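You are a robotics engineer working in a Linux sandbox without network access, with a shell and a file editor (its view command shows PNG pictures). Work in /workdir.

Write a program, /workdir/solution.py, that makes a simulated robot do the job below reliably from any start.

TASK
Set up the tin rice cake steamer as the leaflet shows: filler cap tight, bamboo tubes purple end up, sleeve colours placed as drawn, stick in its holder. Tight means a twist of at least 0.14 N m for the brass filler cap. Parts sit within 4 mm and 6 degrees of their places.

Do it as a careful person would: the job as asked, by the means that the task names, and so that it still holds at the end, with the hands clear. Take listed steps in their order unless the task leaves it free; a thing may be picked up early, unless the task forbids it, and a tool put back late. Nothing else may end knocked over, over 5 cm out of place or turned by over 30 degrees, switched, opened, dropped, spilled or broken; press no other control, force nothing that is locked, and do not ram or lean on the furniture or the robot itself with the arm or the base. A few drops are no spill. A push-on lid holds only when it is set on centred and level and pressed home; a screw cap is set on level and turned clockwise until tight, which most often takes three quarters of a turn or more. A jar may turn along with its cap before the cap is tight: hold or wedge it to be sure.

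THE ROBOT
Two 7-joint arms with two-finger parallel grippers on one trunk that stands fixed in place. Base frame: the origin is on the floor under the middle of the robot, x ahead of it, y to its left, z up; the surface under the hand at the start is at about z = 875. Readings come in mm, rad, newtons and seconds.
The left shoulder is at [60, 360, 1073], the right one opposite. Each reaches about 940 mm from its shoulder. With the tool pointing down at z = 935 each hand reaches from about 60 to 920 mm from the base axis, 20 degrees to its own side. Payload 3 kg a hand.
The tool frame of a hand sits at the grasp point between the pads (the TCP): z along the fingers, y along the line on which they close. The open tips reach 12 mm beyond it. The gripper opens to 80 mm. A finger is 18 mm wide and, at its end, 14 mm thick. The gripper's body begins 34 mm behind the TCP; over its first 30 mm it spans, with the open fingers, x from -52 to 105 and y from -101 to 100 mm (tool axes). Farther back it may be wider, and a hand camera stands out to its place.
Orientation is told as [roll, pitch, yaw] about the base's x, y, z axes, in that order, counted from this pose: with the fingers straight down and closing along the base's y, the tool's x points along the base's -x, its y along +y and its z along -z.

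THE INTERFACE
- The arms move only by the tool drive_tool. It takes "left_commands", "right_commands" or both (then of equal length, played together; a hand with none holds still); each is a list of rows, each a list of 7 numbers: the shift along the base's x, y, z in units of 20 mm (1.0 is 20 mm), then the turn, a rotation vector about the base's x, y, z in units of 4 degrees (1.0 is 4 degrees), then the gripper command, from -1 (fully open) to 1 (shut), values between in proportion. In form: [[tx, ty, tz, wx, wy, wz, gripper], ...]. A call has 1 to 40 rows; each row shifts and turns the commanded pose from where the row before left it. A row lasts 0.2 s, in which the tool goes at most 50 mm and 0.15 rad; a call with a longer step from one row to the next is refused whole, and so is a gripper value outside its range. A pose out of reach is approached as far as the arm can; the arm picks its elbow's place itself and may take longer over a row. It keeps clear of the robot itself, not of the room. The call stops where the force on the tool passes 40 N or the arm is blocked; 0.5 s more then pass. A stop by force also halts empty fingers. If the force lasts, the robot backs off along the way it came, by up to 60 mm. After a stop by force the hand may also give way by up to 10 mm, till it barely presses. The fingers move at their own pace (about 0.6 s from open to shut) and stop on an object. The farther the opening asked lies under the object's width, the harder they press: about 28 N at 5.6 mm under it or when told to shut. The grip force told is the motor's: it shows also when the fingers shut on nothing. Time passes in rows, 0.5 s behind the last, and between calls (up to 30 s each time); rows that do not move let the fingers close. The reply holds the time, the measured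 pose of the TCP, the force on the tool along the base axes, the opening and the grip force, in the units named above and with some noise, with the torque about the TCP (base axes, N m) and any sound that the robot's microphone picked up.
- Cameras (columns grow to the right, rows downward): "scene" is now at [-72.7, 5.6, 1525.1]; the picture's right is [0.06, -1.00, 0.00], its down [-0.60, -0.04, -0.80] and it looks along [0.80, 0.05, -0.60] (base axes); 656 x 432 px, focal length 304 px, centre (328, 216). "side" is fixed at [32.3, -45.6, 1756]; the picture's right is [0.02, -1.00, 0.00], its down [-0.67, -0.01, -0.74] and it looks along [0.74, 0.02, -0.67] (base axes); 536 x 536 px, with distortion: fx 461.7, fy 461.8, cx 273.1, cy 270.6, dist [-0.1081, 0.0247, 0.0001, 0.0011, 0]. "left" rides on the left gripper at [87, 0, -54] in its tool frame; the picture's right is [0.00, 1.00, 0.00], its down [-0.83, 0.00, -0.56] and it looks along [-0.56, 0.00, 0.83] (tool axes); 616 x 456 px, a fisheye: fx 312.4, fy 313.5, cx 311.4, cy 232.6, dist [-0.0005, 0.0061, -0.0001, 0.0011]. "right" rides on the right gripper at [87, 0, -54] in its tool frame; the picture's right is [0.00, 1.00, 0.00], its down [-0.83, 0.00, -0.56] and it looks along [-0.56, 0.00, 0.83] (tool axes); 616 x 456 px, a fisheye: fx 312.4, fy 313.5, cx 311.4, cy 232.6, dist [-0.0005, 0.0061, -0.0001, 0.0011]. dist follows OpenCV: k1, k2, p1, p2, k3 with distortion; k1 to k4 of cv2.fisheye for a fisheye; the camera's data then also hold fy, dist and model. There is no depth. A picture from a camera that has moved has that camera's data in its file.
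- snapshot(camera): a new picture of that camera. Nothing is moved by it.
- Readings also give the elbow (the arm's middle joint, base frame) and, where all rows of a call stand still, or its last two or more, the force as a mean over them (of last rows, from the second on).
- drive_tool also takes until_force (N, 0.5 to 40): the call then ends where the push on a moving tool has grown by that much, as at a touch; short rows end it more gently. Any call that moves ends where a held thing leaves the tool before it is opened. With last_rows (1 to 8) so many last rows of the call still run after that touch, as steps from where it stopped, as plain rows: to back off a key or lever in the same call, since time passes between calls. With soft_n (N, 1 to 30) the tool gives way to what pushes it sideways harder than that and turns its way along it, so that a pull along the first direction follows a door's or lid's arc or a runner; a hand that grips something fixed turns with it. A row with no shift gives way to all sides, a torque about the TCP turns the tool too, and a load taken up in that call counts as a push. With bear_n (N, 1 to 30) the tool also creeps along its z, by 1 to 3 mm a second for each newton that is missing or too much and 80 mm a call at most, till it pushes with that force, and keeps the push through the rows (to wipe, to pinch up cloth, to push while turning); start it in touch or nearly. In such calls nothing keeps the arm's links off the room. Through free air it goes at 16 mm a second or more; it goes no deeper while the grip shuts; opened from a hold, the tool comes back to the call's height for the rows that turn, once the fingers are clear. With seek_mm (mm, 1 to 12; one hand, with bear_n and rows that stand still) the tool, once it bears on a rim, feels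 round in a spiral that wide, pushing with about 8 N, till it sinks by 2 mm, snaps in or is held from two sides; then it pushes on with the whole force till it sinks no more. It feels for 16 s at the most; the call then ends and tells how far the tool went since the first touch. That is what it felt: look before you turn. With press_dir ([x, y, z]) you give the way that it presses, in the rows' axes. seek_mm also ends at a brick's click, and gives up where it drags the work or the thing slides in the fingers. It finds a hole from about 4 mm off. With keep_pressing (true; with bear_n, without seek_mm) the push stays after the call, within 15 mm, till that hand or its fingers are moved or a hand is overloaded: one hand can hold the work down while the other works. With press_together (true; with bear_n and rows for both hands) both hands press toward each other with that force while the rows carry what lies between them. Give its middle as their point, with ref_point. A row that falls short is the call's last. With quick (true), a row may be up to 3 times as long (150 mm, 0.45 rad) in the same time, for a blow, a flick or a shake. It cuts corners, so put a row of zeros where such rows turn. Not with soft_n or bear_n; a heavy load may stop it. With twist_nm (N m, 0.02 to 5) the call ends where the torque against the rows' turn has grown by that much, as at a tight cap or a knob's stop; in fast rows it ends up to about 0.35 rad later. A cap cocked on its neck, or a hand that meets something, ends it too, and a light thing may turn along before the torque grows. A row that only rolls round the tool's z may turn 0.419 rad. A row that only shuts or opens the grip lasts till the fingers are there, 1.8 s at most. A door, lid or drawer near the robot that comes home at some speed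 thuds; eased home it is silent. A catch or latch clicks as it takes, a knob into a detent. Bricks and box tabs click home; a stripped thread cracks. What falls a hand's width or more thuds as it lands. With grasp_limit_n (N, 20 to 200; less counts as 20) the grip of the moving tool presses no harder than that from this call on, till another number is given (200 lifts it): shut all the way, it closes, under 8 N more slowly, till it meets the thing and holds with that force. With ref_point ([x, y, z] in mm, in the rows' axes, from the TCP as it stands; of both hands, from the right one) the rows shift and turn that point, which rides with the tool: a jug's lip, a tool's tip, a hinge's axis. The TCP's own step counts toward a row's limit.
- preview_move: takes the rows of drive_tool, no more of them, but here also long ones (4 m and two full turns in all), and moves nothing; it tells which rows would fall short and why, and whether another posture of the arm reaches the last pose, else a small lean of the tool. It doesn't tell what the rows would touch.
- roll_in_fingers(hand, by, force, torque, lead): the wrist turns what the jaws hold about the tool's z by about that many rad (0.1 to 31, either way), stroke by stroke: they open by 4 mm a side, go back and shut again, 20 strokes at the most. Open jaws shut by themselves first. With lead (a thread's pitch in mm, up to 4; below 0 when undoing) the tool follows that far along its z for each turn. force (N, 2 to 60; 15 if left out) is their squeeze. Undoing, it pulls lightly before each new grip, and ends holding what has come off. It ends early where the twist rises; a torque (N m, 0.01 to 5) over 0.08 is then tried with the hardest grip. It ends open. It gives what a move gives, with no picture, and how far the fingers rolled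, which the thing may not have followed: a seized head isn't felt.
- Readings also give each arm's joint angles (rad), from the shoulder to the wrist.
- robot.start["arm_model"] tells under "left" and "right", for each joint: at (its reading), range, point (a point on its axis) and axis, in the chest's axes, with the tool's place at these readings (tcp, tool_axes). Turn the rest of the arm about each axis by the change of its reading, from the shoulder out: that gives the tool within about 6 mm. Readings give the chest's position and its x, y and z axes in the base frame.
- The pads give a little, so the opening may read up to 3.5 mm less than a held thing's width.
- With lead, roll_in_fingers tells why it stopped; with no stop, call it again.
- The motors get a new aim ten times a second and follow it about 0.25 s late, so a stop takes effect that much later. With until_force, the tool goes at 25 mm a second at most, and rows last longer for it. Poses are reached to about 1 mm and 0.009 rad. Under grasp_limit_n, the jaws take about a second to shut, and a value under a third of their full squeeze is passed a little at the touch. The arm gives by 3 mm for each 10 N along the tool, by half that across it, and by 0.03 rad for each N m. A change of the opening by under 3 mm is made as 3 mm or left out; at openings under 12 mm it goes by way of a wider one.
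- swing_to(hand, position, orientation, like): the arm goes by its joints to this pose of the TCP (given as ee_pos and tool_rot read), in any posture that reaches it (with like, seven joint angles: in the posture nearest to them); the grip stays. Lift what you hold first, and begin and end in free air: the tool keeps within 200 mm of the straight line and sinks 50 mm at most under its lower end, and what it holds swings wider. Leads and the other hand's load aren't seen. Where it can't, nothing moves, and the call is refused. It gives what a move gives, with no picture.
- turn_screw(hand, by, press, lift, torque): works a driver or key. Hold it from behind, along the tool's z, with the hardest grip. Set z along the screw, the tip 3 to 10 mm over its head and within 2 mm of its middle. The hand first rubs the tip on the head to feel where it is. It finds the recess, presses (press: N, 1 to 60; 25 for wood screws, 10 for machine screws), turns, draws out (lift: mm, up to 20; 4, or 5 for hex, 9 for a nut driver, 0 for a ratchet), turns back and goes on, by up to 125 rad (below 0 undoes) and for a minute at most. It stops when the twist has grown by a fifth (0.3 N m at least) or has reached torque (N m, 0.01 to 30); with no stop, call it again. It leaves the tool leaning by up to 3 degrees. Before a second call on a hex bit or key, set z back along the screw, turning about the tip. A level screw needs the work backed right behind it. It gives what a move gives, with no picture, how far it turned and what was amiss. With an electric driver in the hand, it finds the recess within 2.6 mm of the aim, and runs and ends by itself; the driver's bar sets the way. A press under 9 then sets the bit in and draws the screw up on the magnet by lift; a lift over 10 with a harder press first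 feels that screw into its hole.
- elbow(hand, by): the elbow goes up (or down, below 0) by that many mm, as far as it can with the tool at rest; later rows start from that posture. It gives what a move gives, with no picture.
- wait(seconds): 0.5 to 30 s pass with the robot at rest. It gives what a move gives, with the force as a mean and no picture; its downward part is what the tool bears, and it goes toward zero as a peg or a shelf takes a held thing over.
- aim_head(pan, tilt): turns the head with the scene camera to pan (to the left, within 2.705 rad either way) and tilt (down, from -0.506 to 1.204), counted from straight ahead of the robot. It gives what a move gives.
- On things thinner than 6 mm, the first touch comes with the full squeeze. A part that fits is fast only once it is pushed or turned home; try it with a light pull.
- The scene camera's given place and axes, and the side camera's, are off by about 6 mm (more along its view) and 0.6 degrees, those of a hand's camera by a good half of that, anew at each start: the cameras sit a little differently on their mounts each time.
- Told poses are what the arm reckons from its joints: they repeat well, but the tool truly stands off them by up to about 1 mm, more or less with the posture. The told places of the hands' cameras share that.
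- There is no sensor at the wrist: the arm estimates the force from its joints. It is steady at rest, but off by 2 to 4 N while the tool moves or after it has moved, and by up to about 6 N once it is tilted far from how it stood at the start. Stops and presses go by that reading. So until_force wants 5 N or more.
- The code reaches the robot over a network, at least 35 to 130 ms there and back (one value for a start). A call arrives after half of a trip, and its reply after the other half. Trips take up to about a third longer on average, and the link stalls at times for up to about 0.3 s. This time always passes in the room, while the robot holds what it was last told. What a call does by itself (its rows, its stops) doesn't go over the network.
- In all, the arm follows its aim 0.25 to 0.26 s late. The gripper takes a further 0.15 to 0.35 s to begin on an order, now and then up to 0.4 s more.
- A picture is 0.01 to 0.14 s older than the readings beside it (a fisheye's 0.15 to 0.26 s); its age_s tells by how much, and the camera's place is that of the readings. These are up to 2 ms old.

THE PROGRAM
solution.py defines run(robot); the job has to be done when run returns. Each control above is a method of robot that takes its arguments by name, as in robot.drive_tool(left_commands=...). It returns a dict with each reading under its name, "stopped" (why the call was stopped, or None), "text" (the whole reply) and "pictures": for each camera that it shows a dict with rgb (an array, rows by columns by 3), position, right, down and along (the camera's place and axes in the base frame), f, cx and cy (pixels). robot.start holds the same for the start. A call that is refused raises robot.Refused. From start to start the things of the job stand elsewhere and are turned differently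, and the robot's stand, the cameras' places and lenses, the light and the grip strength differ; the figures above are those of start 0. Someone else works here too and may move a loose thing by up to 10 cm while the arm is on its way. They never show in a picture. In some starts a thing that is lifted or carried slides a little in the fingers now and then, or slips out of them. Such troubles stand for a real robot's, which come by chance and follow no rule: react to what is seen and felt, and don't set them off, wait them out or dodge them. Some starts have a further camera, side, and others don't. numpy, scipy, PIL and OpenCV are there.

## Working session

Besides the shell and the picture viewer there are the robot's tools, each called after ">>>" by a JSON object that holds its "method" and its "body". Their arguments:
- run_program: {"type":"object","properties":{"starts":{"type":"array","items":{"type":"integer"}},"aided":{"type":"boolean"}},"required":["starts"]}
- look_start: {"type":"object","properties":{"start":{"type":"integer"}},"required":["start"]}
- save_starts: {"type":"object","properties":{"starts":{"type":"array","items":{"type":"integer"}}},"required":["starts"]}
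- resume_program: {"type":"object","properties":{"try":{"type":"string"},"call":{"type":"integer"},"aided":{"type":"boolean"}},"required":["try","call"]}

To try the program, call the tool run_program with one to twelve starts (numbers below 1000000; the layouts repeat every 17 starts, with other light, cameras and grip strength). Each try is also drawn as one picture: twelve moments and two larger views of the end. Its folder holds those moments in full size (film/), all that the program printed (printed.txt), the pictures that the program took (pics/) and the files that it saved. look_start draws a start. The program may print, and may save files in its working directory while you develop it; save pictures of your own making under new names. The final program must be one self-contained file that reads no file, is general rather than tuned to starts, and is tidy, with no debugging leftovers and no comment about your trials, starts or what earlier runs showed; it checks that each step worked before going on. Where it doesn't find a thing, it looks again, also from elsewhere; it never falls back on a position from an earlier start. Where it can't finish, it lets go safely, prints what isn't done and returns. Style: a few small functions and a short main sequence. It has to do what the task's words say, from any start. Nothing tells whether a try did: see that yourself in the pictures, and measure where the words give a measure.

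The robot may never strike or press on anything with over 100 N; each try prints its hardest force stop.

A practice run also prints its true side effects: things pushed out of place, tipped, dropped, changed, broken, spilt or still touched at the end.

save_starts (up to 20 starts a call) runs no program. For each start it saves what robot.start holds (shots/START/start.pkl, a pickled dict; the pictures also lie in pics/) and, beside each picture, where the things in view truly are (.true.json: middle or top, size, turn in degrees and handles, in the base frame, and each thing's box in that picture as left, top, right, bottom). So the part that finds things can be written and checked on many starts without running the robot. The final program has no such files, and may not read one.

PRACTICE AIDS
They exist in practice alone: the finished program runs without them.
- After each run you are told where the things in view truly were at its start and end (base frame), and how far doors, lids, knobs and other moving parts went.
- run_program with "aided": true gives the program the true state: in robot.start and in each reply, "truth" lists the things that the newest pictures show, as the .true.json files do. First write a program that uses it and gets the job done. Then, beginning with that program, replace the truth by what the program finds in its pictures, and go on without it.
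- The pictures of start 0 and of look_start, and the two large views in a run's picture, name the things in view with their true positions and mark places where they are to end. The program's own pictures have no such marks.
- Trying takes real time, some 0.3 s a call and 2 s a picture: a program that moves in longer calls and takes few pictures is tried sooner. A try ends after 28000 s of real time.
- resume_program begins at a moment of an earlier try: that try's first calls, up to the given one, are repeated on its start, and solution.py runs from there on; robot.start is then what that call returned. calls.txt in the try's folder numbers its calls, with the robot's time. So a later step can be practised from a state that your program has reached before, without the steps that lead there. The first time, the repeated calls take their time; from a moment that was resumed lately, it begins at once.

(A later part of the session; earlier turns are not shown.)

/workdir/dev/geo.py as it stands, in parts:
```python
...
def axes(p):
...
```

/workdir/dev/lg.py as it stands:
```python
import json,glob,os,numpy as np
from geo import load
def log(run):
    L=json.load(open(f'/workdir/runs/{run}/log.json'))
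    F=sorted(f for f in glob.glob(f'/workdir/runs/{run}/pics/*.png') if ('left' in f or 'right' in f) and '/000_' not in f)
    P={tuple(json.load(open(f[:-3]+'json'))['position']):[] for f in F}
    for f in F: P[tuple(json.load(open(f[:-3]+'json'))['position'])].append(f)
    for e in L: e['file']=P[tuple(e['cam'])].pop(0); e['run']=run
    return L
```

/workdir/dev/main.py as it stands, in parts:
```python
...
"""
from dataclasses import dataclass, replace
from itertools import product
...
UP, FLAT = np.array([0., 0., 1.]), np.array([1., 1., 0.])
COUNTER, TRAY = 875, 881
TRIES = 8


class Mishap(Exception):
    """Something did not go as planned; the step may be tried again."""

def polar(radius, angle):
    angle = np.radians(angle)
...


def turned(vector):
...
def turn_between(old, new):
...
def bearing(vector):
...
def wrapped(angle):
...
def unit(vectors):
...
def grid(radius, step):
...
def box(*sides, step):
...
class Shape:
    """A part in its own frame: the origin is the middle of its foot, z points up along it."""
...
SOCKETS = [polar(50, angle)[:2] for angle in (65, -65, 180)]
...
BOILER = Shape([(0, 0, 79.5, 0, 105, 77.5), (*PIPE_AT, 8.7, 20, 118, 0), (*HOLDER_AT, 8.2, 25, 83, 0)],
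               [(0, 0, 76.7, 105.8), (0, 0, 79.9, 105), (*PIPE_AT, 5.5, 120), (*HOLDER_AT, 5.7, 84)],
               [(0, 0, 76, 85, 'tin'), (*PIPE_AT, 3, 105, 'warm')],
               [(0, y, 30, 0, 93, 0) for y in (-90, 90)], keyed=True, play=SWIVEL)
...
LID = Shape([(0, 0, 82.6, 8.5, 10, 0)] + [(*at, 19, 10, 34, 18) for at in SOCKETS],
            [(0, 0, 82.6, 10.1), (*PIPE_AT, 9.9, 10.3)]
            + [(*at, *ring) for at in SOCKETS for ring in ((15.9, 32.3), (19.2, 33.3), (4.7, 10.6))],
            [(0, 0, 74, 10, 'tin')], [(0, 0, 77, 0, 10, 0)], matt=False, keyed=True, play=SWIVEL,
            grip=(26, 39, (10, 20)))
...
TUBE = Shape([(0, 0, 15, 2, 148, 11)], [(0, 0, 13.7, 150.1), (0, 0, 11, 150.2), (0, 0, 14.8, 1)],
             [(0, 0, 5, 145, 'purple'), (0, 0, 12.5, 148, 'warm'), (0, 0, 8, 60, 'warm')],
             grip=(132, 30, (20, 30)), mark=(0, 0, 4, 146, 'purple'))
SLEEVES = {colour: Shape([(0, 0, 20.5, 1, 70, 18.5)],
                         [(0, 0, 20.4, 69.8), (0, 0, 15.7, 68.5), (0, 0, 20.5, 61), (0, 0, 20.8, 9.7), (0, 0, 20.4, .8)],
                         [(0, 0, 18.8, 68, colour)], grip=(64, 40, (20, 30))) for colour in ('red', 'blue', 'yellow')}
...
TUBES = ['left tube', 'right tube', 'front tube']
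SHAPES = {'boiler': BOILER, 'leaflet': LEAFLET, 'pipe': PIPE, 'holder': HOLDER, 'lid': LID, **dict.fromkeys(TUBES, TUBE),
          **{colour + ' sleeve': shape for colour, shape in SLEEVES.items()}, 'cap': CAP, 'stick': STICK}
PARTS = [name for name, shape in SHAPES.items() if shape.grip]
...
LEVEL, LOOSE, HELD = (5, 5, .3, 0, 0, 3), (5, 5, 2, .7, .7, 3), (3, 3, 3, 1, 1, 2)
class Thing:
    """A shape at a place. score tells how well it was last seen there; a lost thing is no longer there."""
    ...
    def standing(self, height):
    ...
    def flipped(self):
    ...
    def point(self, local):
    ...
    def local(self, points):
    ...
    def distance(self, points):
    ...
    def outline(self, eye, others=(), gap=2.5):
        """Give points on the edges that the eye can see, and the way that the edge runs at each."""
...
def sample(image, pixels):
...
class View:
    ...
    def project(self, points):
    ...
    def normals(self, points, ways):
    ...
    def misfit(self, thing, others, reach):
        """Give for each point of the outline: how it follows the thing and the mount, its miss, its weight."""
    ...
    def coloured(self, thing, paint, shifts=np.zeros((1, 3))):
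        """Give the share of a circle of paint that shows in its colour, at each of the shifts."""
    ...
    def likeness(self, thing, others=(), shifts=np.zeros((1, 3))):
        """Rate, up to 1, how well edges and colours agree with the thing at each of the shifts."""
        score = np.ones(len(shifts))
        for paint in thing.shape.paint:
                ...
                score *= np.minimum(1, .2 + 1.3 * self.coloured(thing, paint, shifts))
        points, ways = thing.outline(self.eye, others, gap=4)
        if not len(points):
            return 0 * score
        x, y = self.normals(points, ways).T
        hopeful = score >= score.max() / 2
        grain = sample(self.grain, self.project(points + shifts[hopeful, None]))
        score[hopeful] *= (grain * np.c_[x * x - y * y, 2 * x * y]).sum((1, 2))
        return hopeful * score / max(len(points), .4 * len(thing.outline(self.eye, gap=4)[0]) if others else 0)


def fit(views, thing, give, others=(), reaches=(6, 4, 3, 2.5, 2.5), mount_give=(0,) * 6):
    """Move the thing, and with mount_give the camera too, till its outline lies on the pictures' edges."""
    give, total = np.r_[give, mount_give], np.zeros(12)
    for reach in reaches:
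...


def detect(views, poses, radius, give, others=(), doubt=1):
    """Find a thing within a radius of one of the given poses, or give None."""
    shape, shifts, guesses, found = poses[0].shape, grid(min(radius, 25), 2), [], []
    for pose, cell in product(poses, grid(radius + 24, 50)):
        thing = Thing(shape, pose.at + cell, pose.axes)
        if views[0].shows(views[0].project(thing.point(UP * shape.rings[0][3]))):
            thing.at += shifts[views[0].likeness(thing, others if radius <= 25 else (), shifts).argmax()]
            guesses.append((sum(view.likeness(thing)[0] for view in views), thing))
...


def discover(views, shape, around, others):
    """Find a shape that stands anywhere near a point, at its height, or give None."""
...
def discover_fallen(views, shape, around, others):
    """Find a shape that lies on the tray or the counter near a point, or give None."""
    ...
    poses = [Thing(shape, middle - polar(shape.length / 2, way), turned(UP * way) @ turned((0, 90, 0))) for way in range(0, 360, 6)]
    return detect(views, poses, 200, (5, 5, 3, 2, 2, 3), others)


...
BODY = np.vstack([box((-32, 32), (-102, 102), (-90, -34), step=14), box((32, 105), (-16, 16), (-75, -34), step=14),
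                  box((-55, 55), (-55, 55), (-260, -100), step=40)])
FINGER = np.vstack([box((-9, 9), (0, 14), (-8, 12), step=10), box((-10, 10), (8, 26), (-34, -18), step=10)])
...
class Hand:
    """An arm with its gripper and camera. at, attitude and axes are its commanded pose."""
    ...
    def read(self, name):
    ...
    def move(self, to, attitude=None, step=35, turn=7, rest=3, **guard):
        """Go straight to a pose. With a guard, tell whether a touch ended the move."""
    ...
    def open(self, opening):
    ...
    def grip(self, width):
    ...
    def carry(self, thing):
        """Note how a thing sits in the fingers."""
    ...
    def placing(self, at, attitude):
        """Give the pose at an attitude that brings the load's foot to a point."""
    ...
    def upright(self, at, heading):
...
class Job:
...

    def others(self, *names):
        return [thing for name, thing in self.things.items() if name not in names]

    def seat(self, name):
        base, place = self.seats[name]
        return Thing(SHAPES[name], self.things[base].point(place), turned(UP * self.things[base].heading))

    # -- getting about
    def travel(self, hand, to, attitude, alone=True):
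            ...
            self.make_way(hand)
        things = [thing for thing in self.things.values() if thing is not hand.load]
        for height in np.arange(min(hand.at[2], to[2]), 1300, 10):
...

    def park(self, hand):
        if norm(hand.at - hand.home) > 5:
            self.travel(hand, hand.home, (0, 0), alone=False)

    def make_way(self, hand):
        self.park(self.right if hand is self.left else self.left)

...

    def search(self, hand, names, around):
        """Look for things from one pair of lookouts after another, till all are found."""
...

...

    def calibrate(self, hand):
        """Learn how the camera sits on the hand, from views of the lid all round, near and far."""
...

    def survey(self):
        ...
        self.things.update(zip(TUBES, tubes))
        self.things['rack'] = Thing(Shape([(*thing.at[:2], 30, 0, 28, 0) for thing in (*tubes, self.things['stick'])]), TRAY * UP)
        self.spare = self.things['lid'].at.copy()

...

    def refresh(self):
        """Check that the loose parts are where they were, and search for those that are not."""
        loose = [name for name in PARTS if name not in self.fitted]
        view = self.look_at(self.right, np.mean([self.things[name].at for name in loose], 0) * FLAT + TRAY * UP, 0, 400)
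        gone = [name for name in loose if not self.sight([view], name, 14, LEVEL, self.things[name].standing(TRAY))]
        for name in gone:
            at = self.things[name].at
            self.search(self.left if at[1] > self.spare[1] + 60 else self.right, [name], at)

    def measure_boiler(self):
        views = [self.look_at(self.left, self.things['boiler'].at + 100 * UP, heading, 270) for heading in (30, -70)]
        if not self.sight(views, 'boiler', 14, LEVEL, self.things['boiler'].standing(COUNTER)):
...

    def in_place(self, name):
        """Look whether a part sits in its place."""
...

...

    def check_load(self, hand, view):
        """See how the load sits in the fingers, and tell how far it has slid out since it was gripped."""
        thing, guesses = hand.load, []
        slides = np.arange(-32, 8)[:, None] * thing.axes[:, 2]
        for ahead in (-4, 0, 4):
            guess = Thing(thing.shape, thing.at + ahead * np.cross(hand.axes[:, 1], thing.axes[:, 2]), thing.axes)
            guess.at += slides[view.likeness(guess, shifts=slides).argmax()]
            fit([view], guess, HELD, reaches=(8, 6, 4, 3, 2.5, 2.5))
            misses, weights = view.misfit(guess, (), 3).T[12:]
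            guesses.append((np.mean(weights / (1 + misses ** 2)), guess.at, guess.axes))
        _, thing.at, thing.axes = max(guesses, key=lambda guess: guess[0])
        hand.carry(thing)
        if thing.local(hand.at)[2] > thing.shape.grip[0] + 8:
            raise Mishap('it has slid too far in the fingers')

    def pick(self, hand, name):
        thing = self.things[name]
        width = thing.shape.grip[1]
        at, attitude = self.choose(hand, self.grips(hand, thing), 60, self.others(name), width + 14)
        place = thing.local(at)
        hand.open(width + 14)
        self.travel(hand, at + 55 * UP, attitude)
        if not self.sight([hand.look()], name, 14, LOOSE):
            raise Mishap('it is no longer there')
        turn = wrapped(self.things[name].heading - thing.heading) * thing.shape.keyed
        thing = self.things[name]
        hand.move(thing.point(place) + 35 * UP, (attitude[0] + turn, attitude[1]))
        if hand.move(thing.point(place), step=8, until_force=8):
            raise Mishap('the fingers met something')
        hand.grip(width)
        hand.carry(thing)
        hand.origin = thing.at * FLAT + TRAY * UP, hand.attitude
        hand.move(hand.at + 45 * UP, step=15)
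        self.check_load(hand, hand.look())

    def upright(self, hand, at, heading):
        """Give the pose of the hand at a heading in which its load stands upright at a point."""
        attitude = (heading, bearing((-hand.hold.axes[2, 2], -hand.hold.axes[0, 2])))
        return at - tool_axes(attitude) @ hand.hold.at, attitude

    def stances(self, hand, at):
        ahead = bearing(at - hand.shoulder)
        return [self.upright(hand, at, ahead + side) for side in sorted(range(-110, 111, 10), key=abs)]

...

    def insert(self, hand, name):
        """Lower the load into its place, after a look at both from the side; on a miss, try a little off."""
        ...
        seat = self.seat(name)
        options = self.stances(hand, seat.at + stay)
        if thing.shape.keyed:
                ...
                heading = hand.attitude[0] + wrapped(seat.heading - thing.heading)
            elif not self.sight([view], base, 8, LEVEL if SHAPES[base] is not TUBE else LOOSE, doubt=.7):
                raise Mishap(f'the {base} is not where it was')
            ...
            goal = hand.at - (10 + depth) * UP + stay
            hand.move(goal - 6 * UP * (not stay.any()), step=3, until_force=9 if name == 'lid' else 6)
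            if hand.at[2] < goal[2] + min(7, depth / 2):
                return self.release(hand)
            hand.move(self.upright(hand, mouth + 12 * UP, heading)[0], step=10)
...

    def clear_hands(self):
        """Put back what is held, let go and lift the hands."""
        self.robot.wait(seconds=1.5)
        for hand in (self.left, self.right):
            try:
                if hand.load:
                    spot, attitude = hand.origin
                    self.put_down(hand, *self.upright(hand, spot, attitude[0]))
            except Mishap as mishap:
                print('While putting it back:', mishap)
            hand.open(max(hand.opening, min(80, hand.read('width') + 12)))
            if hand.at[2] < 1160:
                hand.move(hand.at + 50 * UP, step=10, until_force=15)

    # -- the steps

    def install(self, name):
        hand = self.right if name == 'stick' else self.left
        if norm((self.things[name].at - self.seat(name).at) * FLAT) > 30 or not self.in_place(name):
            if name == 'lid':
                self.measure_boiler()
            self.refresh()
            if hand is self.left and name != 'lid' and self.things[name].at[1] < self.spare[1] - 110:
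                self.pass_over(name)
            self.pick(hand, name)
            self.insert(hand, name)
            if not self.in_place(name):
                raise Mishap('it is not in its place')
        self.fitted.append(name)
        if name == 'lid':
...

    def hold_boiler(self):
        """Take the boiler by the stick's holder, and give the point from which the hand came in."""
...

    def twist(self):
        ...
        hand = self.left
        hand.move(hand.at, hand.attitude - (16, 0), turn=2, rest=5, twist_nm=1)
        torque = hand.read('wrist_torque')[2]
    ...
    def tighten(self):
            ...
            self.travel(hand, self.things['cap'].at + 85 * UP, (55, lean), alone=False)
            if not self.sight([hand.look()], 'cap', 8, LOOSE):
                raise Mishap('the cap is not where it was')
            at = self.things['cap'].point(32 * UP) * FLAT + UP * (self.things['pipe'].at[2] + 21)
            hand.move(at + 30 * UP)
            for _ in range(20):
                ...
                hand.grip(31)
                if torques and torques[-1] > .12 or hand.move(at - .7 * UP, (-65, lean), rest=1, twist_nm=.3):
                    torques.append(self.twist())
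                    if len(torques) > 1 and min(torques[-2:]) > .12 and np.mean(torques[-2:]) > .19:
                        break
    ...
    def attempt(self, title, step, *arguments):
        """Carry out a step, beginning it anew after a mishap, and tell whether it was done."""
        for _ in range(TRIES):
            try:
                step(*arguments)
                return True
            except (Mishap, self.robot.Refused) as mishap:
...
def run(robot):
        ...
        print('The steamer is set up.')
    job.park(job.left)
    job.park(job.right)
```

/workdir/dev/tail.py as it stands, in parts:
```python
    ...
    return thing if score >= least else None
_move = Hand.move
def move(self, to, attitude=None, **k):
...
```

View /tmp/v.png

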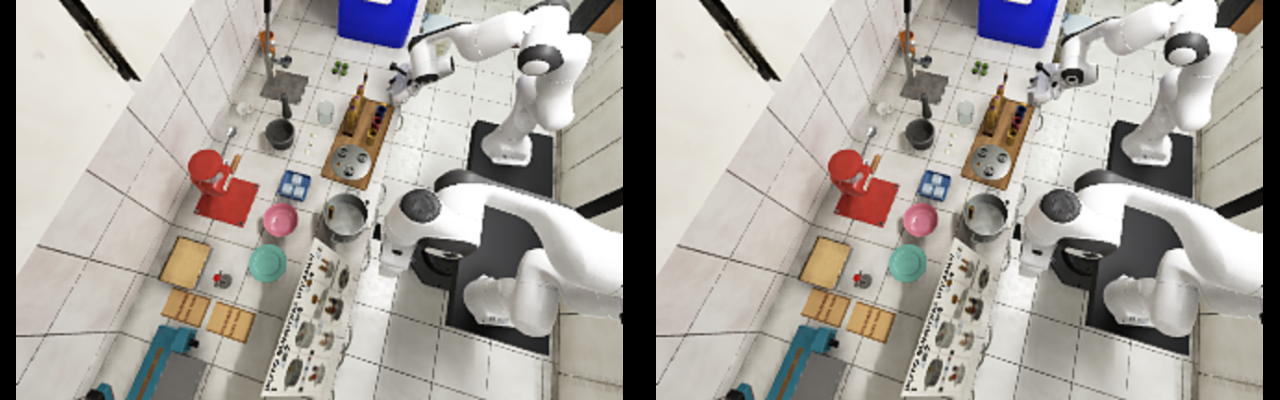

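```bash
cd /workdir; cat > /tmp/ed0.py <<'E'
s=open('/workdir/dev/main.py').read()
def rep(a,b,n=1):
    global s
    assert s.count(a)==n,(s.count(a),a)
    s=s.replace(a,b)
def between(a,b,new):
    global s
    i=s.index(a); j=s.index(b,i) if b else len(s); s=s[:i]+new+s[j:]
import atexit,sys
def done(): open('/workdir/dev/main.py','w').write(s)
E
cp /tmp/ed0.py dev/ed0.py; cat > /tmp/ed.py <<'E'
exec(open('/workdir/dev/ed0.py').read())
rep("""                  box((-55, 55), (-55, 55), (-260, -100), step=40)])""","""                  box((-50, -46), (-20, 20), (-70, -46), step=14), box((-55, 55), (-55, 55), (-260, -100), step=40)])""")
between('''    def others(self''','''    def seat(''','''    def others(self, *names):
        return [thing for name, thing in self.things.items() if name not in names and not thing.lost]

    def nearer(self, at):
        return min((self.left, self.right), key=lambda hand: hand.span(at))

''')
rep("things = [thing for thing in self.things.values() if thing is not hand.load]","things = [thing for thing in self.others() if thing is not hand.load]")
rep("""            self.travel(hand, hand.home, (0, 0), alone=False)
""","""            self.travel(hand, hand.home, (0, 0), alone=False)
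            if hand.read('elbow')[2] < hand.shoulder[2] + 290:
                hand.reply = self.robot.elbow(hand=hand.side, by=300)
""")
between('''    def search(self''','''    def calibrate(''','''    def lookouts(self, hand, around):
        """Give pairs of views of the counter round a point, each from another side."""
        for offset, heading in ((0, 0), (-100, 30), (100, -30), (0, 60), (0, -60)):
            middle = around * FLAT + (0, offset, TRAY)
            try:
                yield middle, [self.look_at(hand, middle + polar(side, heading + 90), heading, 410) for side in (-50, 50)]
            except Mishap as mishap:
                print('Looking from elsewhere:', mishap)

    def search(self, hand, names, around, height=TRAY):
        """Look for things till all are found. A loose part that was seen before may have fallen over."""
        missing = list(names)
        for middle, views in self.lookouts(hand, around):
            for name in list(missing):
                shape, others = SHAPES[name], self.others(*missing)
                found = [discover(views, shape, middle * FLAT + UP * HEIGHTS.get(name, height), others)]
                if name in self.things and shape.grip and not shape.keyed and not (found[0] and found[0].score > .6):
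                    found.append(discover_fallen(views, shape, middle, others))
                if any(found):
                    self.things[name] = max(filter(None, found), key=lambda thing: thing.score)
                    missing.remove(name)
            if not missing:
                return
        raise Mishap('cannot find the ' + ', '.join(missing))

    def sight(self, views, name, radius, give, near=None, doubt=1):
        """Find a thing again near its known place, and tell whether it is there."""
        near = near or self.things[name]
        poses = [Thing(near.shape, near.at, turned(turn) @ near.axes) for turn in near.shape.play]
        thing = detect(views, poses, radius, give, self.others(name, 'boiler'), doubt)
        if thing:
            self.things[name] = thing
        return bool(thing)

''')
rep("""COUNTER, TRAY = 875, 881
""","""COUNTER, TRAY = 875, 881
HEIGHTS = {'boiler': COUNTER, 'leaflet': 936}
""")
rep("""        self.things['rack'] = Thing(Shape([(*thing.at[:2], 30, 0, 28, 0) for thing in (*tubes, self.things['stick'])]), TRAY * UP)
""","""        holes = [thing.at[:2] for thing in (*tubes, self.things['stick'])]
        line = np.linspace(holes[0] + 10 * unit(holes[0] - holes[-1]), holes[-1], 8)
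        rack = Shape([(*at, 26, 0, 28, 0) for at in holes], bulk=[(*at, 32, 0, 28, 0) for at in line])
        self.things['rack'] = Thing(rack, TRAY * UP)
""")
between('''    def refresh(self''','''    def measure_boiler(''','''    def refresh(self):
        """Check that the loose parts are where they were, and search for those that are not."""
        loose = {name: self.things[name] for name in PARTS if name not in self.fitted}
        view = self.look_at(self.right, np.mean([thing.at for thing in loose.values()], 0) * FLAT + TRAY * UP, 0, 400)
        for name, thing in loose.items():
            thing.lost |= not self.sight([view], name, 14, LEVEL, thing if thing.lying else thing.standing(TRAY))
        for name, thing in loose.items():
            if thing.lost:
                self.search(self.left if thing.at[1] > self.spare[1] + 60 else self.right, [name], thing.at)

''')
rep("""            thing.lost |= not self.sight([view], name, 14, LEVEL, thing if thing.lying else thing.standing(TRAY))
""","""            if not thing.lost:
                thing.lost = not self.sight([view], name, 14, LEVEL, thing if thing.lying else thing.standing(TRAY))
""")
between('''    def in_place(self''','''    def check_load(''','''    def follow_lid(self, views):
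        """Find the fitted lid again; the boiler and all that is fitted to it go with it."""
        lid = self.things['lid'].standing(self.seat('lid').at[2])
        if not self.sight(views, 'lid', 12, LEVEL, lid, doubt=.6):
            self.search(self.left, ['lid'], lid.at, lid.at[2])
        self.things['boiler'].at, self.things['boiler'].axes = self.things['lid'].at * FLAT + COUNTER * UP, self.things['lid'].axes
        self.things.update({name: self.seat(name) for name in ('pipe', 'holder')})
        for name in self.fitted[1:]:
            self.things[name] = self.seat(name)

    def inspect(self):
        """Give views of the steamer from two sides."""
        views = [self.look_at(self.left, self.things['boiler'].at + 130 * UP, heading, 290, lean=12) for heading in (20, -25)]
        if self.fitted:
            self.follow_lid(views)
        return views

    def in_place(self, name):
        """Look whether a part sits in its place."""
        if not self.sight(self.inspect(), name, 10, LOOSE, self.seat(name)):
            return False
        thing, seat = self.things[name], self.seat(name)
        off, askew = thing.at - seat.at, abs(wrapped(thing.heading - seat.heading)) * thing.shape.keyed
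        return norm(off[:2]) < (8 if name == 'stick' else 5) and abs(off[2]) < 3 and max(thing.tilt, askew) < 6

    # -- handling things

    def grips(self, hand, thing):
        """List the poses in which the hand may take a thing, the better first."""
        height, width, leans = thing.shape.grip
        at = thing.point(height * UP)
        if thing.shape is LID:
            return [(thing.point((*SOCKETS[2], height)), (wrapped(thing.heading + side), lean)) for lean in leans for side in (-90, 90)]
        if thing.lying:
            at, way = at + UP * max(0, 16.5 - width / 2), bearing(thing.axes[:, 2])
            if self.laid_ready(thing):
                return [(at, (hand.unwound(at, way), -48))]
            return [(at, (hand.unwound(at, way + back), lean)) for lean in (0, 15, -15) for back in (0, 180)]
        return [(at, (heading, lean)) for lean in leans for heading in hand.headings(at)]

''')
between('''    def check_load(''','''    def insert(self''','''    def check_load(self, hand, view):
        """See how the load sits in the fingers, and make sure that it has not slid too far out of them."""
        thing, guesses = hand.load, []
        slides = np.arange(-32, 8)[:, None] * thing.axes[:, 2]
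        for ahead, turn in product((-4, 0, 4), thing.shape.play):
            at = hand.at + turned(turn) @ (thing.at - hand.at) + ahead * np.cross(hand.axes[:, 1], thing.axes[:, 2])
            guess = Thing(thing.shape, at, turned(turn) @ thing.axes)
            guess.at += slides[view.likeness(guess, shifts=slides).argmax()]
            fit([view], guess, HELD, reaches=(8, 6, 4, 3, 2.5, 2.5))
            misses, weights = view.misfit(guess, (), 3).T[12:]
            guesses.append((np.mean(weights / (1 + misses ** 2)), guess.at, guess.axes))
        _, thing.at, thing.axes = max(guesses, key=lambda guess: guess[0])
        hand.carry(thing)
        if thing.local(hand.at)[2] > thing.shape.grip[0] + 8:
            raise Mishap('it has slid too far in the fingers')

    def pick(self, hand, name):
        """Take a part after a close look at it, lift it and see how it sits."""
        thing = self.things[name]
        width = thing.shape.grip[1]
        at, attitude = self.choose(hand, self.grips(hand, thing), 60, self.others(name), width + 14)
        hand.open(width + 14)
        self.travel(hand, at + 55 * UP, attitude)
        if not self.sight([hand.look()], name, 14, LOOSE):
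            thing.lost = True
            raise Mishap('it is no longer there')
        at = self.things[name].point(thing.local(at))
        turn = turn_between(thing.axes, self.things[name].axes)[2] * (thing.shape.keyed or thing.lying)
        thing = self.things[name]
        hand.move(at + 35 * UP, (attitude[0] + turn, attitude[1]))
        if hand.move(at, step=8, until_force=8) and hand.at[2] > at[2] + 6:
            raise Mishap('the fingers met something')
        hand.grip(width)
        hand.carry(thing)
        hand.origin = thing.at, hand.attitude
        hand.move(hand.at + 45 * UP, step=15)
        self.check_load(hand, hand.look())

    def release(self, hand):
        hand.open(hand.load.shape.grip[1] + 12)
        hand.move(hand.at + 60 * UP, step=15, rest=1)

    def put_down(self, hand, at, attitude):
        self.travel(hand, at + 30 * UP, attitude)
        hand.move(at - 18 * UP, step=3, until_force=6)
        if hand.at[2] > at[2] + 14:
            raise Mishap('it came down on something')
        self.release(hand)

    def free_spot(self, name, offset, size):
        """Give a free spot where the lid lay, which both hands reach."""
        def merit(at):
            return min(size, *(thing.distance(at[None] + 20 * UP) for thing in self.others(name))) - .01 * norm(at - self.spare - offset)

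        return max(self.spare + offset + grid(30, 15), key=merit)

    def set_aside(self, hand, name):
        """Stand the load on a free spot."""
        options = hand.stances(self.free_spot(name, (-25, 15, 0), 60))
        self.put_down(hand, *self.choose(hand, options, 50, self.others(name), SHAPES[name].grip[1] + 12))
        self.things[name] = self.things[name].standing(TRAY)

    def tell_ends(self, name):
        """Look along a lying part to see which end is its top."""
        thing = self.things[name]
        hand, way = self.nearer(thing.at), bearing(thing.axes[:, 2])
        heading = bearing(thing.at - hand.shoulder) + wrapped(2 * (way - bearing(thing.at - hand.shoulder))) / 2
        view = self.look_at(hand, thing.middle, heading, 200, lean=20)
        if not self.sight([view], name, 14, LOOSE, doubt=.7):
            thing.lost = True
            raise Mishap('it is no longer there')
        if thing.shape.mark:
            spot = UP * thing.shape.mark[3]
            facing, averted = sorted((self.things[name], self.things[name].flipped()), key=lambda end: norm(end.point(spot) - view.eye))
            self.things[name] = facing if view.coloured(facing, thing.shape.mark) > .5 else averted

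    def laid_ready(self, thing):
        """Tell whether a lying part is on the free spot, with its top toward the nearer arm."""
        toward = bearing(self.nearer(self.spare).shoulder - self.spare)
        return norm((thing.middle - self.spare) * FLAT) < 60 and abs(wrapped(bearing(thing.axes[:, 2]) - toward)) < 35

    def lay_ready(self, name):
        """Lay a fallen part so that a hand can take it aslant by its top and tip it upright."""
        self.tell_ends(name)
        if not self.laid_ready(self.things[name]):
            hand = self.nearer(self.things[name].at)
            self.pick(hand, name)
            spot, load = self.free_spot(name, (0, 10, 0), 90), hand.load
            toward = bearing(self.nearer(self.spare).shoulder - self.spare)
            options = []
            for way in toward + np.array([0, 15, -15, 28, -28]):
                heading = hand.unwound(spot, hand.attitude[0] + way - bearing(load.axes[:, 2]))
                foot = spot - polar(load.shape.length / 2, way) + UP * load.shape.grip[1] / 2
                options.append(hand.placing(foot, (heading, hand.attitude[1])))
            self.put_down(hand, *self.choose(hand, options, 50, self.others(name), load.shape.grip[1] + 12))

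    def fetch(self, name):
        """Bring a part upright into the hand that is to put it in, and give that hand."""
        hand, at = self.right if name == 'stick' else self.left, self.things[name].at
        if self.things[name].lying:
            self.lay_ready(name)
            helper = self.nearer(self.spare)
            self.pick(helper, name)
            if name == 'stick':
                return helper
            self.set_aside(helper, name)
        elif name not in ('lid', 'stick') and self.left.span(at) > max(self.left.span(self.spare) + 10, self.right.span(at)):
            self.pick(self.right, name)
            self.set_aside(self.right, name)
        self.pick(hand, name)
        return hand

''')
rep("self.stances(hand, seat.at + stay)","hand.stances(seat.at + stay)")
s=s.replace("self.upright(hand, ","hand.upright(")
rep("LEVEL if SHAPES[base] is not TUBE else LOOSE, doubt=.7)","LEVEL if SHAPES[base] is not TUBE else LOOSE, doubt=.5)")
rep("""            hand.move(goal - 6 * UP * (not stay.any()), step=3, until_force=9 if name == 'lid' else 6)
            if hand.at[2] < goal[2] + min(7, depth / 2):
""","""            touched = hand.move(goal - 9 * UP * (not stay.any()), step=3, until_force=9 if name == 'lid' else 6)
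            if (touched or stay.any()) and hand.at[2] < goal[2] + min(7, depth / 2):
""")
between('''    def clear_hands(''','''    def hold_boiler(''','''    def clear_hands(self):
        """Put back what is held, let go and lift the hands."""
        self.robot.wait(seconds=1.5)
        for hand in (self.left, self.right):
            with tolerated('While putting it back'):
                if hand.load:
                    self.put_down(hand, *hand.placing(*hand.origin))
            if hand.load:
                hand.load.lost = True
            hand.open(max(hand.opening, min(80, hand.read('width') + 12)))
            with tolerated('While lifting the hand'):
                if hand.at[2] < 1160:
                    hand.move(hand.at + 50 * UP, step=10, until_force=15)

    # -- the steps

    def install(self, name):
        if norm((self.things[name].at - self.seat(name).at) * FLAT) > 30 or not self.in_place(name):
            if name == 'lid':
                self.measure_boiler()
            self.refresh()
            self.insert(self.fetch(name), name)
            if not self.in_place(name):
                raise Mishap('it is not in its place')
        self.fitted.append(name)
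        if name == 'lid':
            self.inspect()

''')
rep('''def polar(radius''','''@contextmanager
def tolerated(title):
    try:
        yield
    except Mishap as mishap:
        print(f'{title}: {mishap}')


def polar(radius''')
rep("from dataclasses import","from contextlib import contextmanager\nfrom dataclasses import")
rep("""            try:
                yield middle, [self.look_at(hand, middle + polar(side, heading + 90), heading, 410) for side in (-50, 50)]
            except Mishap as mishap:
                print('Looking from elsewhere:', mishap)
""","""            with tolerated('While searching'):
                yield middle, [self.look_at(hand, middle + polar(side, heading + 90), heading, 410) for side in (-50, 50)]
""")
rep("hand.move(hand.at, hand.attitude - (16, 0), turn=2, rest=5, twist_nm=1)","hand.move(hand.at, hand.attitude - (14, 0), turn=2, rest=0, twist_nm=1)")
rep("""            if not self.sight([hand.look()], 'cap', 8, LOOSE):
                raise Mishap('the cap is not where it was')
            at = self.things['cap'].point(32 * UP) * FLAT + UP * (self.things['pipe'].at[2] + 21)
""","""            if not self.sight([hand.look()], 'lid', 8, LEVEL, doubt=.5):
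                raise Mishap('the lid is not where it was')
            at = self.seat('pipe').at + 21 * UP
""")
rep("if len(torques) > 1 and min(torques[-2:]) > .12 and np.mean(torques[-2:]) > .19:","if len(torques) > 1 and min(torques[-2:]) > TIGHT:")
rep("torques[-1] > .12","torques[-1] > .1")
rep("TRIES = 8\n","TIGHT = .14                 # N m\nTRIES = 8\n")
rep("""        for _ in range(TRIES):
            try:
                step(*arguments)
""","""        for count in range(TRIES):
            try:
                if count and self.fitted:
                    self.inspect()
                step(*arguments)
""")
rep("""    job.park(job.left)
    job.park(job.right)
""","""    for hand in (job.left, job.right):
        with tolerated('While clearing the hands'):
            job.park(hand)
""")
done()
s=open('/workdir/dev/tail.py').read()
between("def detect(","_move = Hand.move",'''def detect(views, poses, radius, give, others=(), doubt=1):
    shape = poses[0].shape; least = shape.least * doubt; t0 = time.process_time(); around = poses[0].at
    thing = _detect(views, poses, radius, give, others, -9)
    score = thing.score if thing else 0
    print(f"   SEE {_kind(shape)} #{views[0].n} {_D['job'] and [h.side for h in (_D['job'].left, _D['job'].right) if h.mount is views[0].mount][0]} r{radius} {score:.2f}{'' if score >= least else ' LOW'} by {sys._getframe(2).f_code.co_name}", thing and f"{thing.at} d{thing.at - around if radius < 30 else ''} tilt {thing.tilt:.1f} {_err(thing)}", f'{time.process_time() - t0:.1f}s')
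    return thing if score >= least else None
''')
open('/workdir/dev/tail.py','w').write(s)
E
python3 /tmp/ed.py && dev/build; sed -n '/def insert/,/def clear_hands/p' dev/main.py; cat dev/h3.py | head -40
```

```text
931 dev/main.py
    def insert(self, hand, name):
        """Lower the load into its place, after a look at both from the side; on a miss, try a little off."""
        base, thing = self.seats[name][0], hand.load
        depth = {'lid': 24, 'cap': 5, 'stick': 60, **dict.fromkeys(TUBES, 24)}.get(name, 126)
        stay = 38 * UP * name.endswith('sleeve')
        seat = self.seat(name)
        options = hand.stances(seat.at + stay)
        if thing.shape.keyed:
            options = [hand.upright(seat.at, hand.attitude[0] + wrapped(seat.heading - thing.heading))]
        heading = self.choose(hand, options, depth - stay[2] + 12, self.others(name, base), thing.shape.grip[1] + 12)[1][0]
        above = (depth + 12) * UP
        for nudge in (0 * UP, *(polar(1.8, angle) for angle in (0, 180, 90, 270))):
            aside = min((polar(50, heading + side) for side in (-90, 90)), key=lambda way: way @ (seat.at - hand.shoulder))
            self.travel(hand, *hand.upright(seat.at + above + aside, heading))
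            view = hand.look()
            self.check_load(hand, view)
            if thing.shape.keyed:
                heading = hand.attitude[0] + wrapped(seat.heading - thing.heading)
            elif not self.sight([view], base, 8, LEVEL if SHAPES[base] is not TUBE else LOOSE, doubt=.5):
                raise Mishap(f'the {base} is not where it was')
            seat = self.seat(name)
            mouth = seat.at + depth * self.things[base].axes[:, 2] + nudge
            hand.move(*hand.upright(mouth + 10 * UP, heading))
            goal = hand.at - (10 + depth) * UP + stay
            touched = hand.move(goal - 9 * UP * (not stay.any()), step=3, until_force=9 if name == 'lid' else 6)
            if (touched or stay.any()) and hand.at[2] < goal[2] + min(7, depth / 2):
                return self.release(hand)
            hand.move(hand.upright(mouth + 12 * UP, heading)[0], step=10)
        raise Mishap('it does not go in')

    def clear_hands(self):
from h1 import *
def new(v,th,axes,give=(3,3,3,.7,.7,2),reaches=(8,6,4,3,2.5,2.5),xs=(-4,0,4),mode=0):
    front=np.cross(axes[:,1],th.axes[:,2]); c=[]
    slides=np.arange(-32,8)[:,None]*th.axes[:,2]
    sh=replace(th.shape,paint=th.shape.paint if th.shape is TUBE else ())
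    for x in xs:
        t=Thing(sh,th.at+x*front,th.axes); t.at+=slides[v.likeness(t,shifts=slides).argmax()]
        fit([v],t,give,reaches=reaches)
        m=v.misfit(t,(),3 if mode==0 else 6); c.append(((m[:,13]/(1+m[:,12]**2)).mean(),t))
    t=max(c,key=lambda g:g[0])[1]; th.at,th.axes=t.at,t.axes
if __name__=='__main__':
    rng=np.random.default_rng(0); R={}
    for e,n,k,t in held(sys.argv[1:]):
        v=view(e); axes=tool_axes(e['att']); F=turned(UP*e['att'][0])
        for p in range(5):
            d=F@[rng.uniform(-5,5),0,rng.uniform(-3,10)]*(p>0)
            for name,f in (('old',old),('new',new),('new6',lambda *a:new(*a,mode=1)),('one',lambda *a:new(*a,xs=(0,),reaches=(10,8,8,6,6,4,3,2.5)))):
                th=thing(e,n); th.at=th.at+d; f(v,th,axes); err=(th.point(UP*HALF[k])-t['centre'])@F
                R.setdefault((k,e['hand'],name),[]).append(err)
                if abs(err).max()>2.5 and name!='old': print(e['run'],e['n'],k,name,d@F,err)
    for key in sorted(R): a=np.array(R[key]); print(key,len(a),a.mean(0),a.std(0),abs(a).max(0))
```

```bash
cd /workdir; cat > /tmp/ed.py <<'E'
exec(open('/workdir/dev/ed0.py').read())
between('''        score = np.ones(len(shifts))''','''def fit(views''','''        points, ways = thing.outline(self.eye, others, gap=4)
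        if not len(points):
            return np.zeros(len(shifts))
        x, y = self.normals(points, ways).T
        score = (sample(self.grain, self.project(points + shifts[:, None])) * np.c_[x * x - y * y, 2 * x * y]).sum((1, 2))
        score /= max(len(points), .4 * len(thing.outline(self.eye, gap=4)[0]) if others else 0)
        for paint in thing.shape.paint:
            if paint[4] != 'purple' or unit(thing.local(self.eye) - UP * paint[3])[2] > .3:
                score *= np.minimum(1, .2 + 1.3 * self.coloured(thing, paint, shifts))
        return score


''')
between('''    def refresh(self''','''    def measure_boiler(''','''    def refresh(self):
        """Check that the loose parts are where they were, and search for those that are not."""
        loose = {name: self.things[name] for name in PARTS if name not in self.fitted}
        view = self.look_at(self.right, np.mean([thing.at for thing in loose.values()], 0) * FLAT + TRAY * UP, 0, 400)
        for name, thing in loose.items():
            thing.lost = thing.lost or not self.sight([view], name, 8, LEVEL)
            self.things[name] = thing
        for name, thing in loose.items():
            if thing.lost:
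                self.search(self.left if thing.at[1] > self.spare[1] + 60 else self.right, [name], thing.at)

''')
between('''    def follow_lid(self''','''    def in_place(''','''    def follow_lid(self):
        """Let the boiler and all that is fitted to it go with the lid."""
        self.things['boiler'] = Thing(BOILER, self.things['lid'].at, self.things['lid'].axes).standing(COUNTER)
        for name in ('lid', 'pipe', 'holder', *self.fitted):
            self.things[name] = self.seat(name)

    def inspect(self):
        """Give views of the steamer from two sides, and see where it stands now."""
        views = [self.look_at(self.left, self.things['boiler'].at + 130 * UP, heading, 290, lean=12) for heading in (20, -25)]
        if self.fitted:
            if not self.sight(views, 'lid', 12, LEVEL, self.seat('lid'), doubt=.6):
                self.search(self.left, ['lid'], self.seat('lid').at, self.seat('lid').at[2])
            self.follow_lid()
        return views

''')
rep("""        if name == 'lid':
            self.inspect()
""","""        self.follow_lid()
""")
between('''    def lay_ready(self''','''    def fetch(''','''    def lay_ready(self, name):
        """Lay a fallen part so that a hand can take it aslant by its top and tip it upright."""
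        for _ in range(3):
            self.tell_ends(name)
            if self.laid_ready(self.things[name]):
                return
            hand = self.nearer(self.things[name].at)
            self.pick(hand, name)
            spot, load, options = self.free_spot(name, (0, 10, 0), 90), hand.load, []
            for way in bearing(self.nearer(self.spare).shoulder - self.spare) + np.array([0, 14, -14, 28, -28]):
                heading = hand.unwound(spot, hand.attitude[0] + way - bearing(load.axes[:, 2]))
                foot = spot - polar(load.shape.length / 2, way) + UP * load.shape.grip[1] / 2
                options.append(hand.placing(foot, (heading, hand.attitude[1])))
            self.put_down(hand, *self.choose(hand, options, 50, self.others(name), load.shape.grip[1] + 12))
        raise Mishap('it does not stay where it is laid')

''')
done()
E
python3 /tmp/ed.py && dev/build; cat > dev/l1.py <<'E'
import time,sys
from v1 import *
from main import *
np.set_printoptions(precision=1,suppress=True)
def test(run,idx,name,around=None):
    L=log(run); es=[L[i] for i in idx]; vs=[view(e) for e in es]; e=es[0]
    others=[thing(e,n) for n in e['things'] if n!=name and n in SHAPES]
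    T=[t for t in e['truth'] if name.split()[-1] in t['name'] and (t['tilt'] or 0)>45]
    a=np.array(around if around is not None else e['things'][name][0],float)*FLAT+TRAY*UP
    sh=SHAPES[name]; l=sh.least; sh.least=-9
    t0=time.time(); u=discover(vs,sh,a,others); t1=time.time(); f=discover_fallen(vs,sh,a,others); sh.least=l
    print(run,idx,name,'up',u and round(u.score,2),u and u.at,'lying',f and round(f.score,2),f and f.middle,f and f.axes[:,2]*10,[t['centre'] for t in T],f'{t1-t0:.0f}s {time.time()-t1:.0f}s')
    return [lab(draw(v,[x for x in (f,u) if x])[::-1,::-1],name) for v in vs[:1]]
if __name__=='__main__':
    ims=test('026_start3',(-2,-1),'yellow sleeve')+test('026_start6',(47,46),'cap')
    sheet(ims,2,'/tmp/v.png',.7)
E
dev/py dev/l1.py; dev/py -c "
from lg import log
L=log('024_start16')
for i,e in enumerate(L):
    T=[(t['name'],t['centre'],t['tilt']) for t in e['truth'] if (t.get('tilt') or 0)>45]
    if T: print(i,e['file'],e.keys(),T)
" | cut -c1-250 | head
```

```text
927 dev/main.py
026_start3 (-2, -1) yellow sleeve up 0.22 [661.5 -44.4 880.9] lying 0.54 [ 732.8 -125.   901.5] [ 5.7 -8.2  0.1] [[732.0, -126.0, 902.0]] 3s 55s
026_start6 (47, 46) cap up 0.31 [ 612.8 -301.   881. ] lying 0.48 [ 615.  -297.1  897.1] [-9.5  3.  -0.1] [[616.0, -297.0, 897.0]] 1s 28s
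44 /workdir/runs/024_start16/pics/247_left.png dict_keys(['tag', 'hand', 'cam', 'tcp', 'att', 'width', 'truth', 'file', 'run']) [('bamboo tube', [819.0, 88.0, 890.0], 90)]
45 /workdir/runs/024_start16/pics/251_left.png dict_keys(['tag', 'hand', 'cam', 'tcp', 'att', 'width', 'truth', 'file', 'run']) [('bamboo tube', [819.0, 88.0, 890.0], 90)]
46 /workdir/runs/024_start16/pics/252_right.png dict_keys(['tag', 'hand', 'cam', 'tcp', 'att', 'width', 'truth', 'file', 'run']) [('bamboo tube', [819.0, 88.0, 890.0], 90)]
```

View /tmp/v.png

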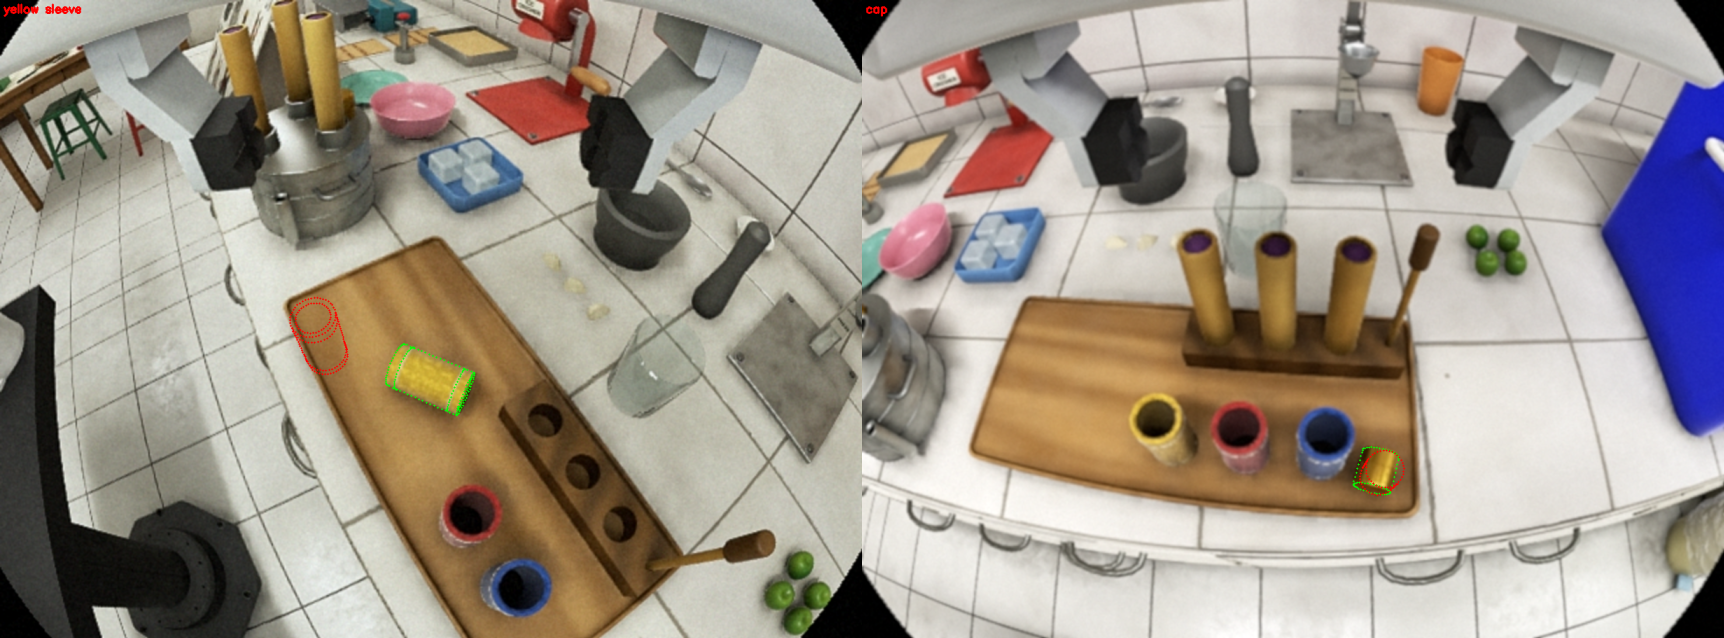

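```bash
cd /workdir; cat > /tmp/ed.py <<'E'
exec(open('/workdir/dev/ed0.py').read())
rep("return detect(views, poses, 200, (5, 5, 3, 2, 2, 3), others)","return detect(views, poses, 200, (5, 5, 3, 2, 2, 3), others, doubt=.8)")
done()
E
python3 /tmp/ed.py; cat > dev/tip.py <<'E'


# ---- dev: drop parts on purpose
_fetch = Job.fetch
_tip = dict(todo=None, rng=None)
def fetch(self, name):
    if _tip['todo'] is None:
        rng = _tip['rng'] = np.random.default_rng(int(abs(self.robot.start['left_ee_pos'][0]) * 10) + SEED)
        _tip['todo'] = {'cap', str(rng.choice(TUBES)), str(rng.choice(list(SLEEVES))) + ' sleeve', 'stick'}
    if name in _tip['todo']:
        _tip['todo'].remove(name); rng = _tip['rng']; hand = self.right
        self.pick(hand, name)
        for _ in range(50):
            spot = self.spare + (rng.uniform(-50, 40), rng.uniform(-50, 90), 0)
            if hand.span(spot) < 760: break
        heading = bearing(spot - hand.shoulder) + rng.uniform(-110, 110)
        at, att = hand.upright(spot + 40 * UP, heading)
        self.travel(hand, at, att)
        tilt = {'cap': -65, 'stick': -15}.get(name, -40 if 'sleeve' in name else -20)
        hand.move(hand.at, (att[0], att[1] + tilt))
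        hand.move(hand.at - (15 if name == 'cap' else 30) * UP, step=10)
        thing = hand.load; hand.open(80); thing.lost = True
        self.robot.wait(seconds=3); _D['truth'] = self.robot.snapshot(camera='scene').get('truth', [])
        print('  TIPPED', name, spot, [(t['centre'], t['tilt']) for t in _D['truth'] if name.split()[-1] in t['name'] and (t.get('tilt') or 0) > 20])
        raise Mishap('dropped on purpose')
    return _fetch(self, name)
Job.fetch = fetch
E
cat > dev/buildtip <<'E'
#!/bin/sh
cd /workdir; (cat dev/main.py dev/tail.py; echo "SEED = ${1:-0}"; cat dev/tip.py) > solution.py; dev/py -c "import solution" && wc -l dev/main.py
E
chmod +x dev/buildtip; dev/buildtip; cat dev/lg.py
```

```text
927 dev/main.py
import json,glob,os,numpy as np
from geo import load
def log(run):
    L=json.load(open(f'/workdir/runs/{run}/log.json'))
    F=sorted(f for f in glob.glob(f'/workdir/runs/{run}/pics/*.png') if ('left' in f or 'right' in f) and '/000_' not in f)
    P={tuple(json.load(open(f[:-3]+'json'))['position']):[] for f in F}
    for f in F: P[tuple(json.load(open(f[:-3]+'json'))['position'])].append(f)
    for e in L: e['file']=P[tuple(e['cam'])].pop(0); e['run']=run
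    return L
```

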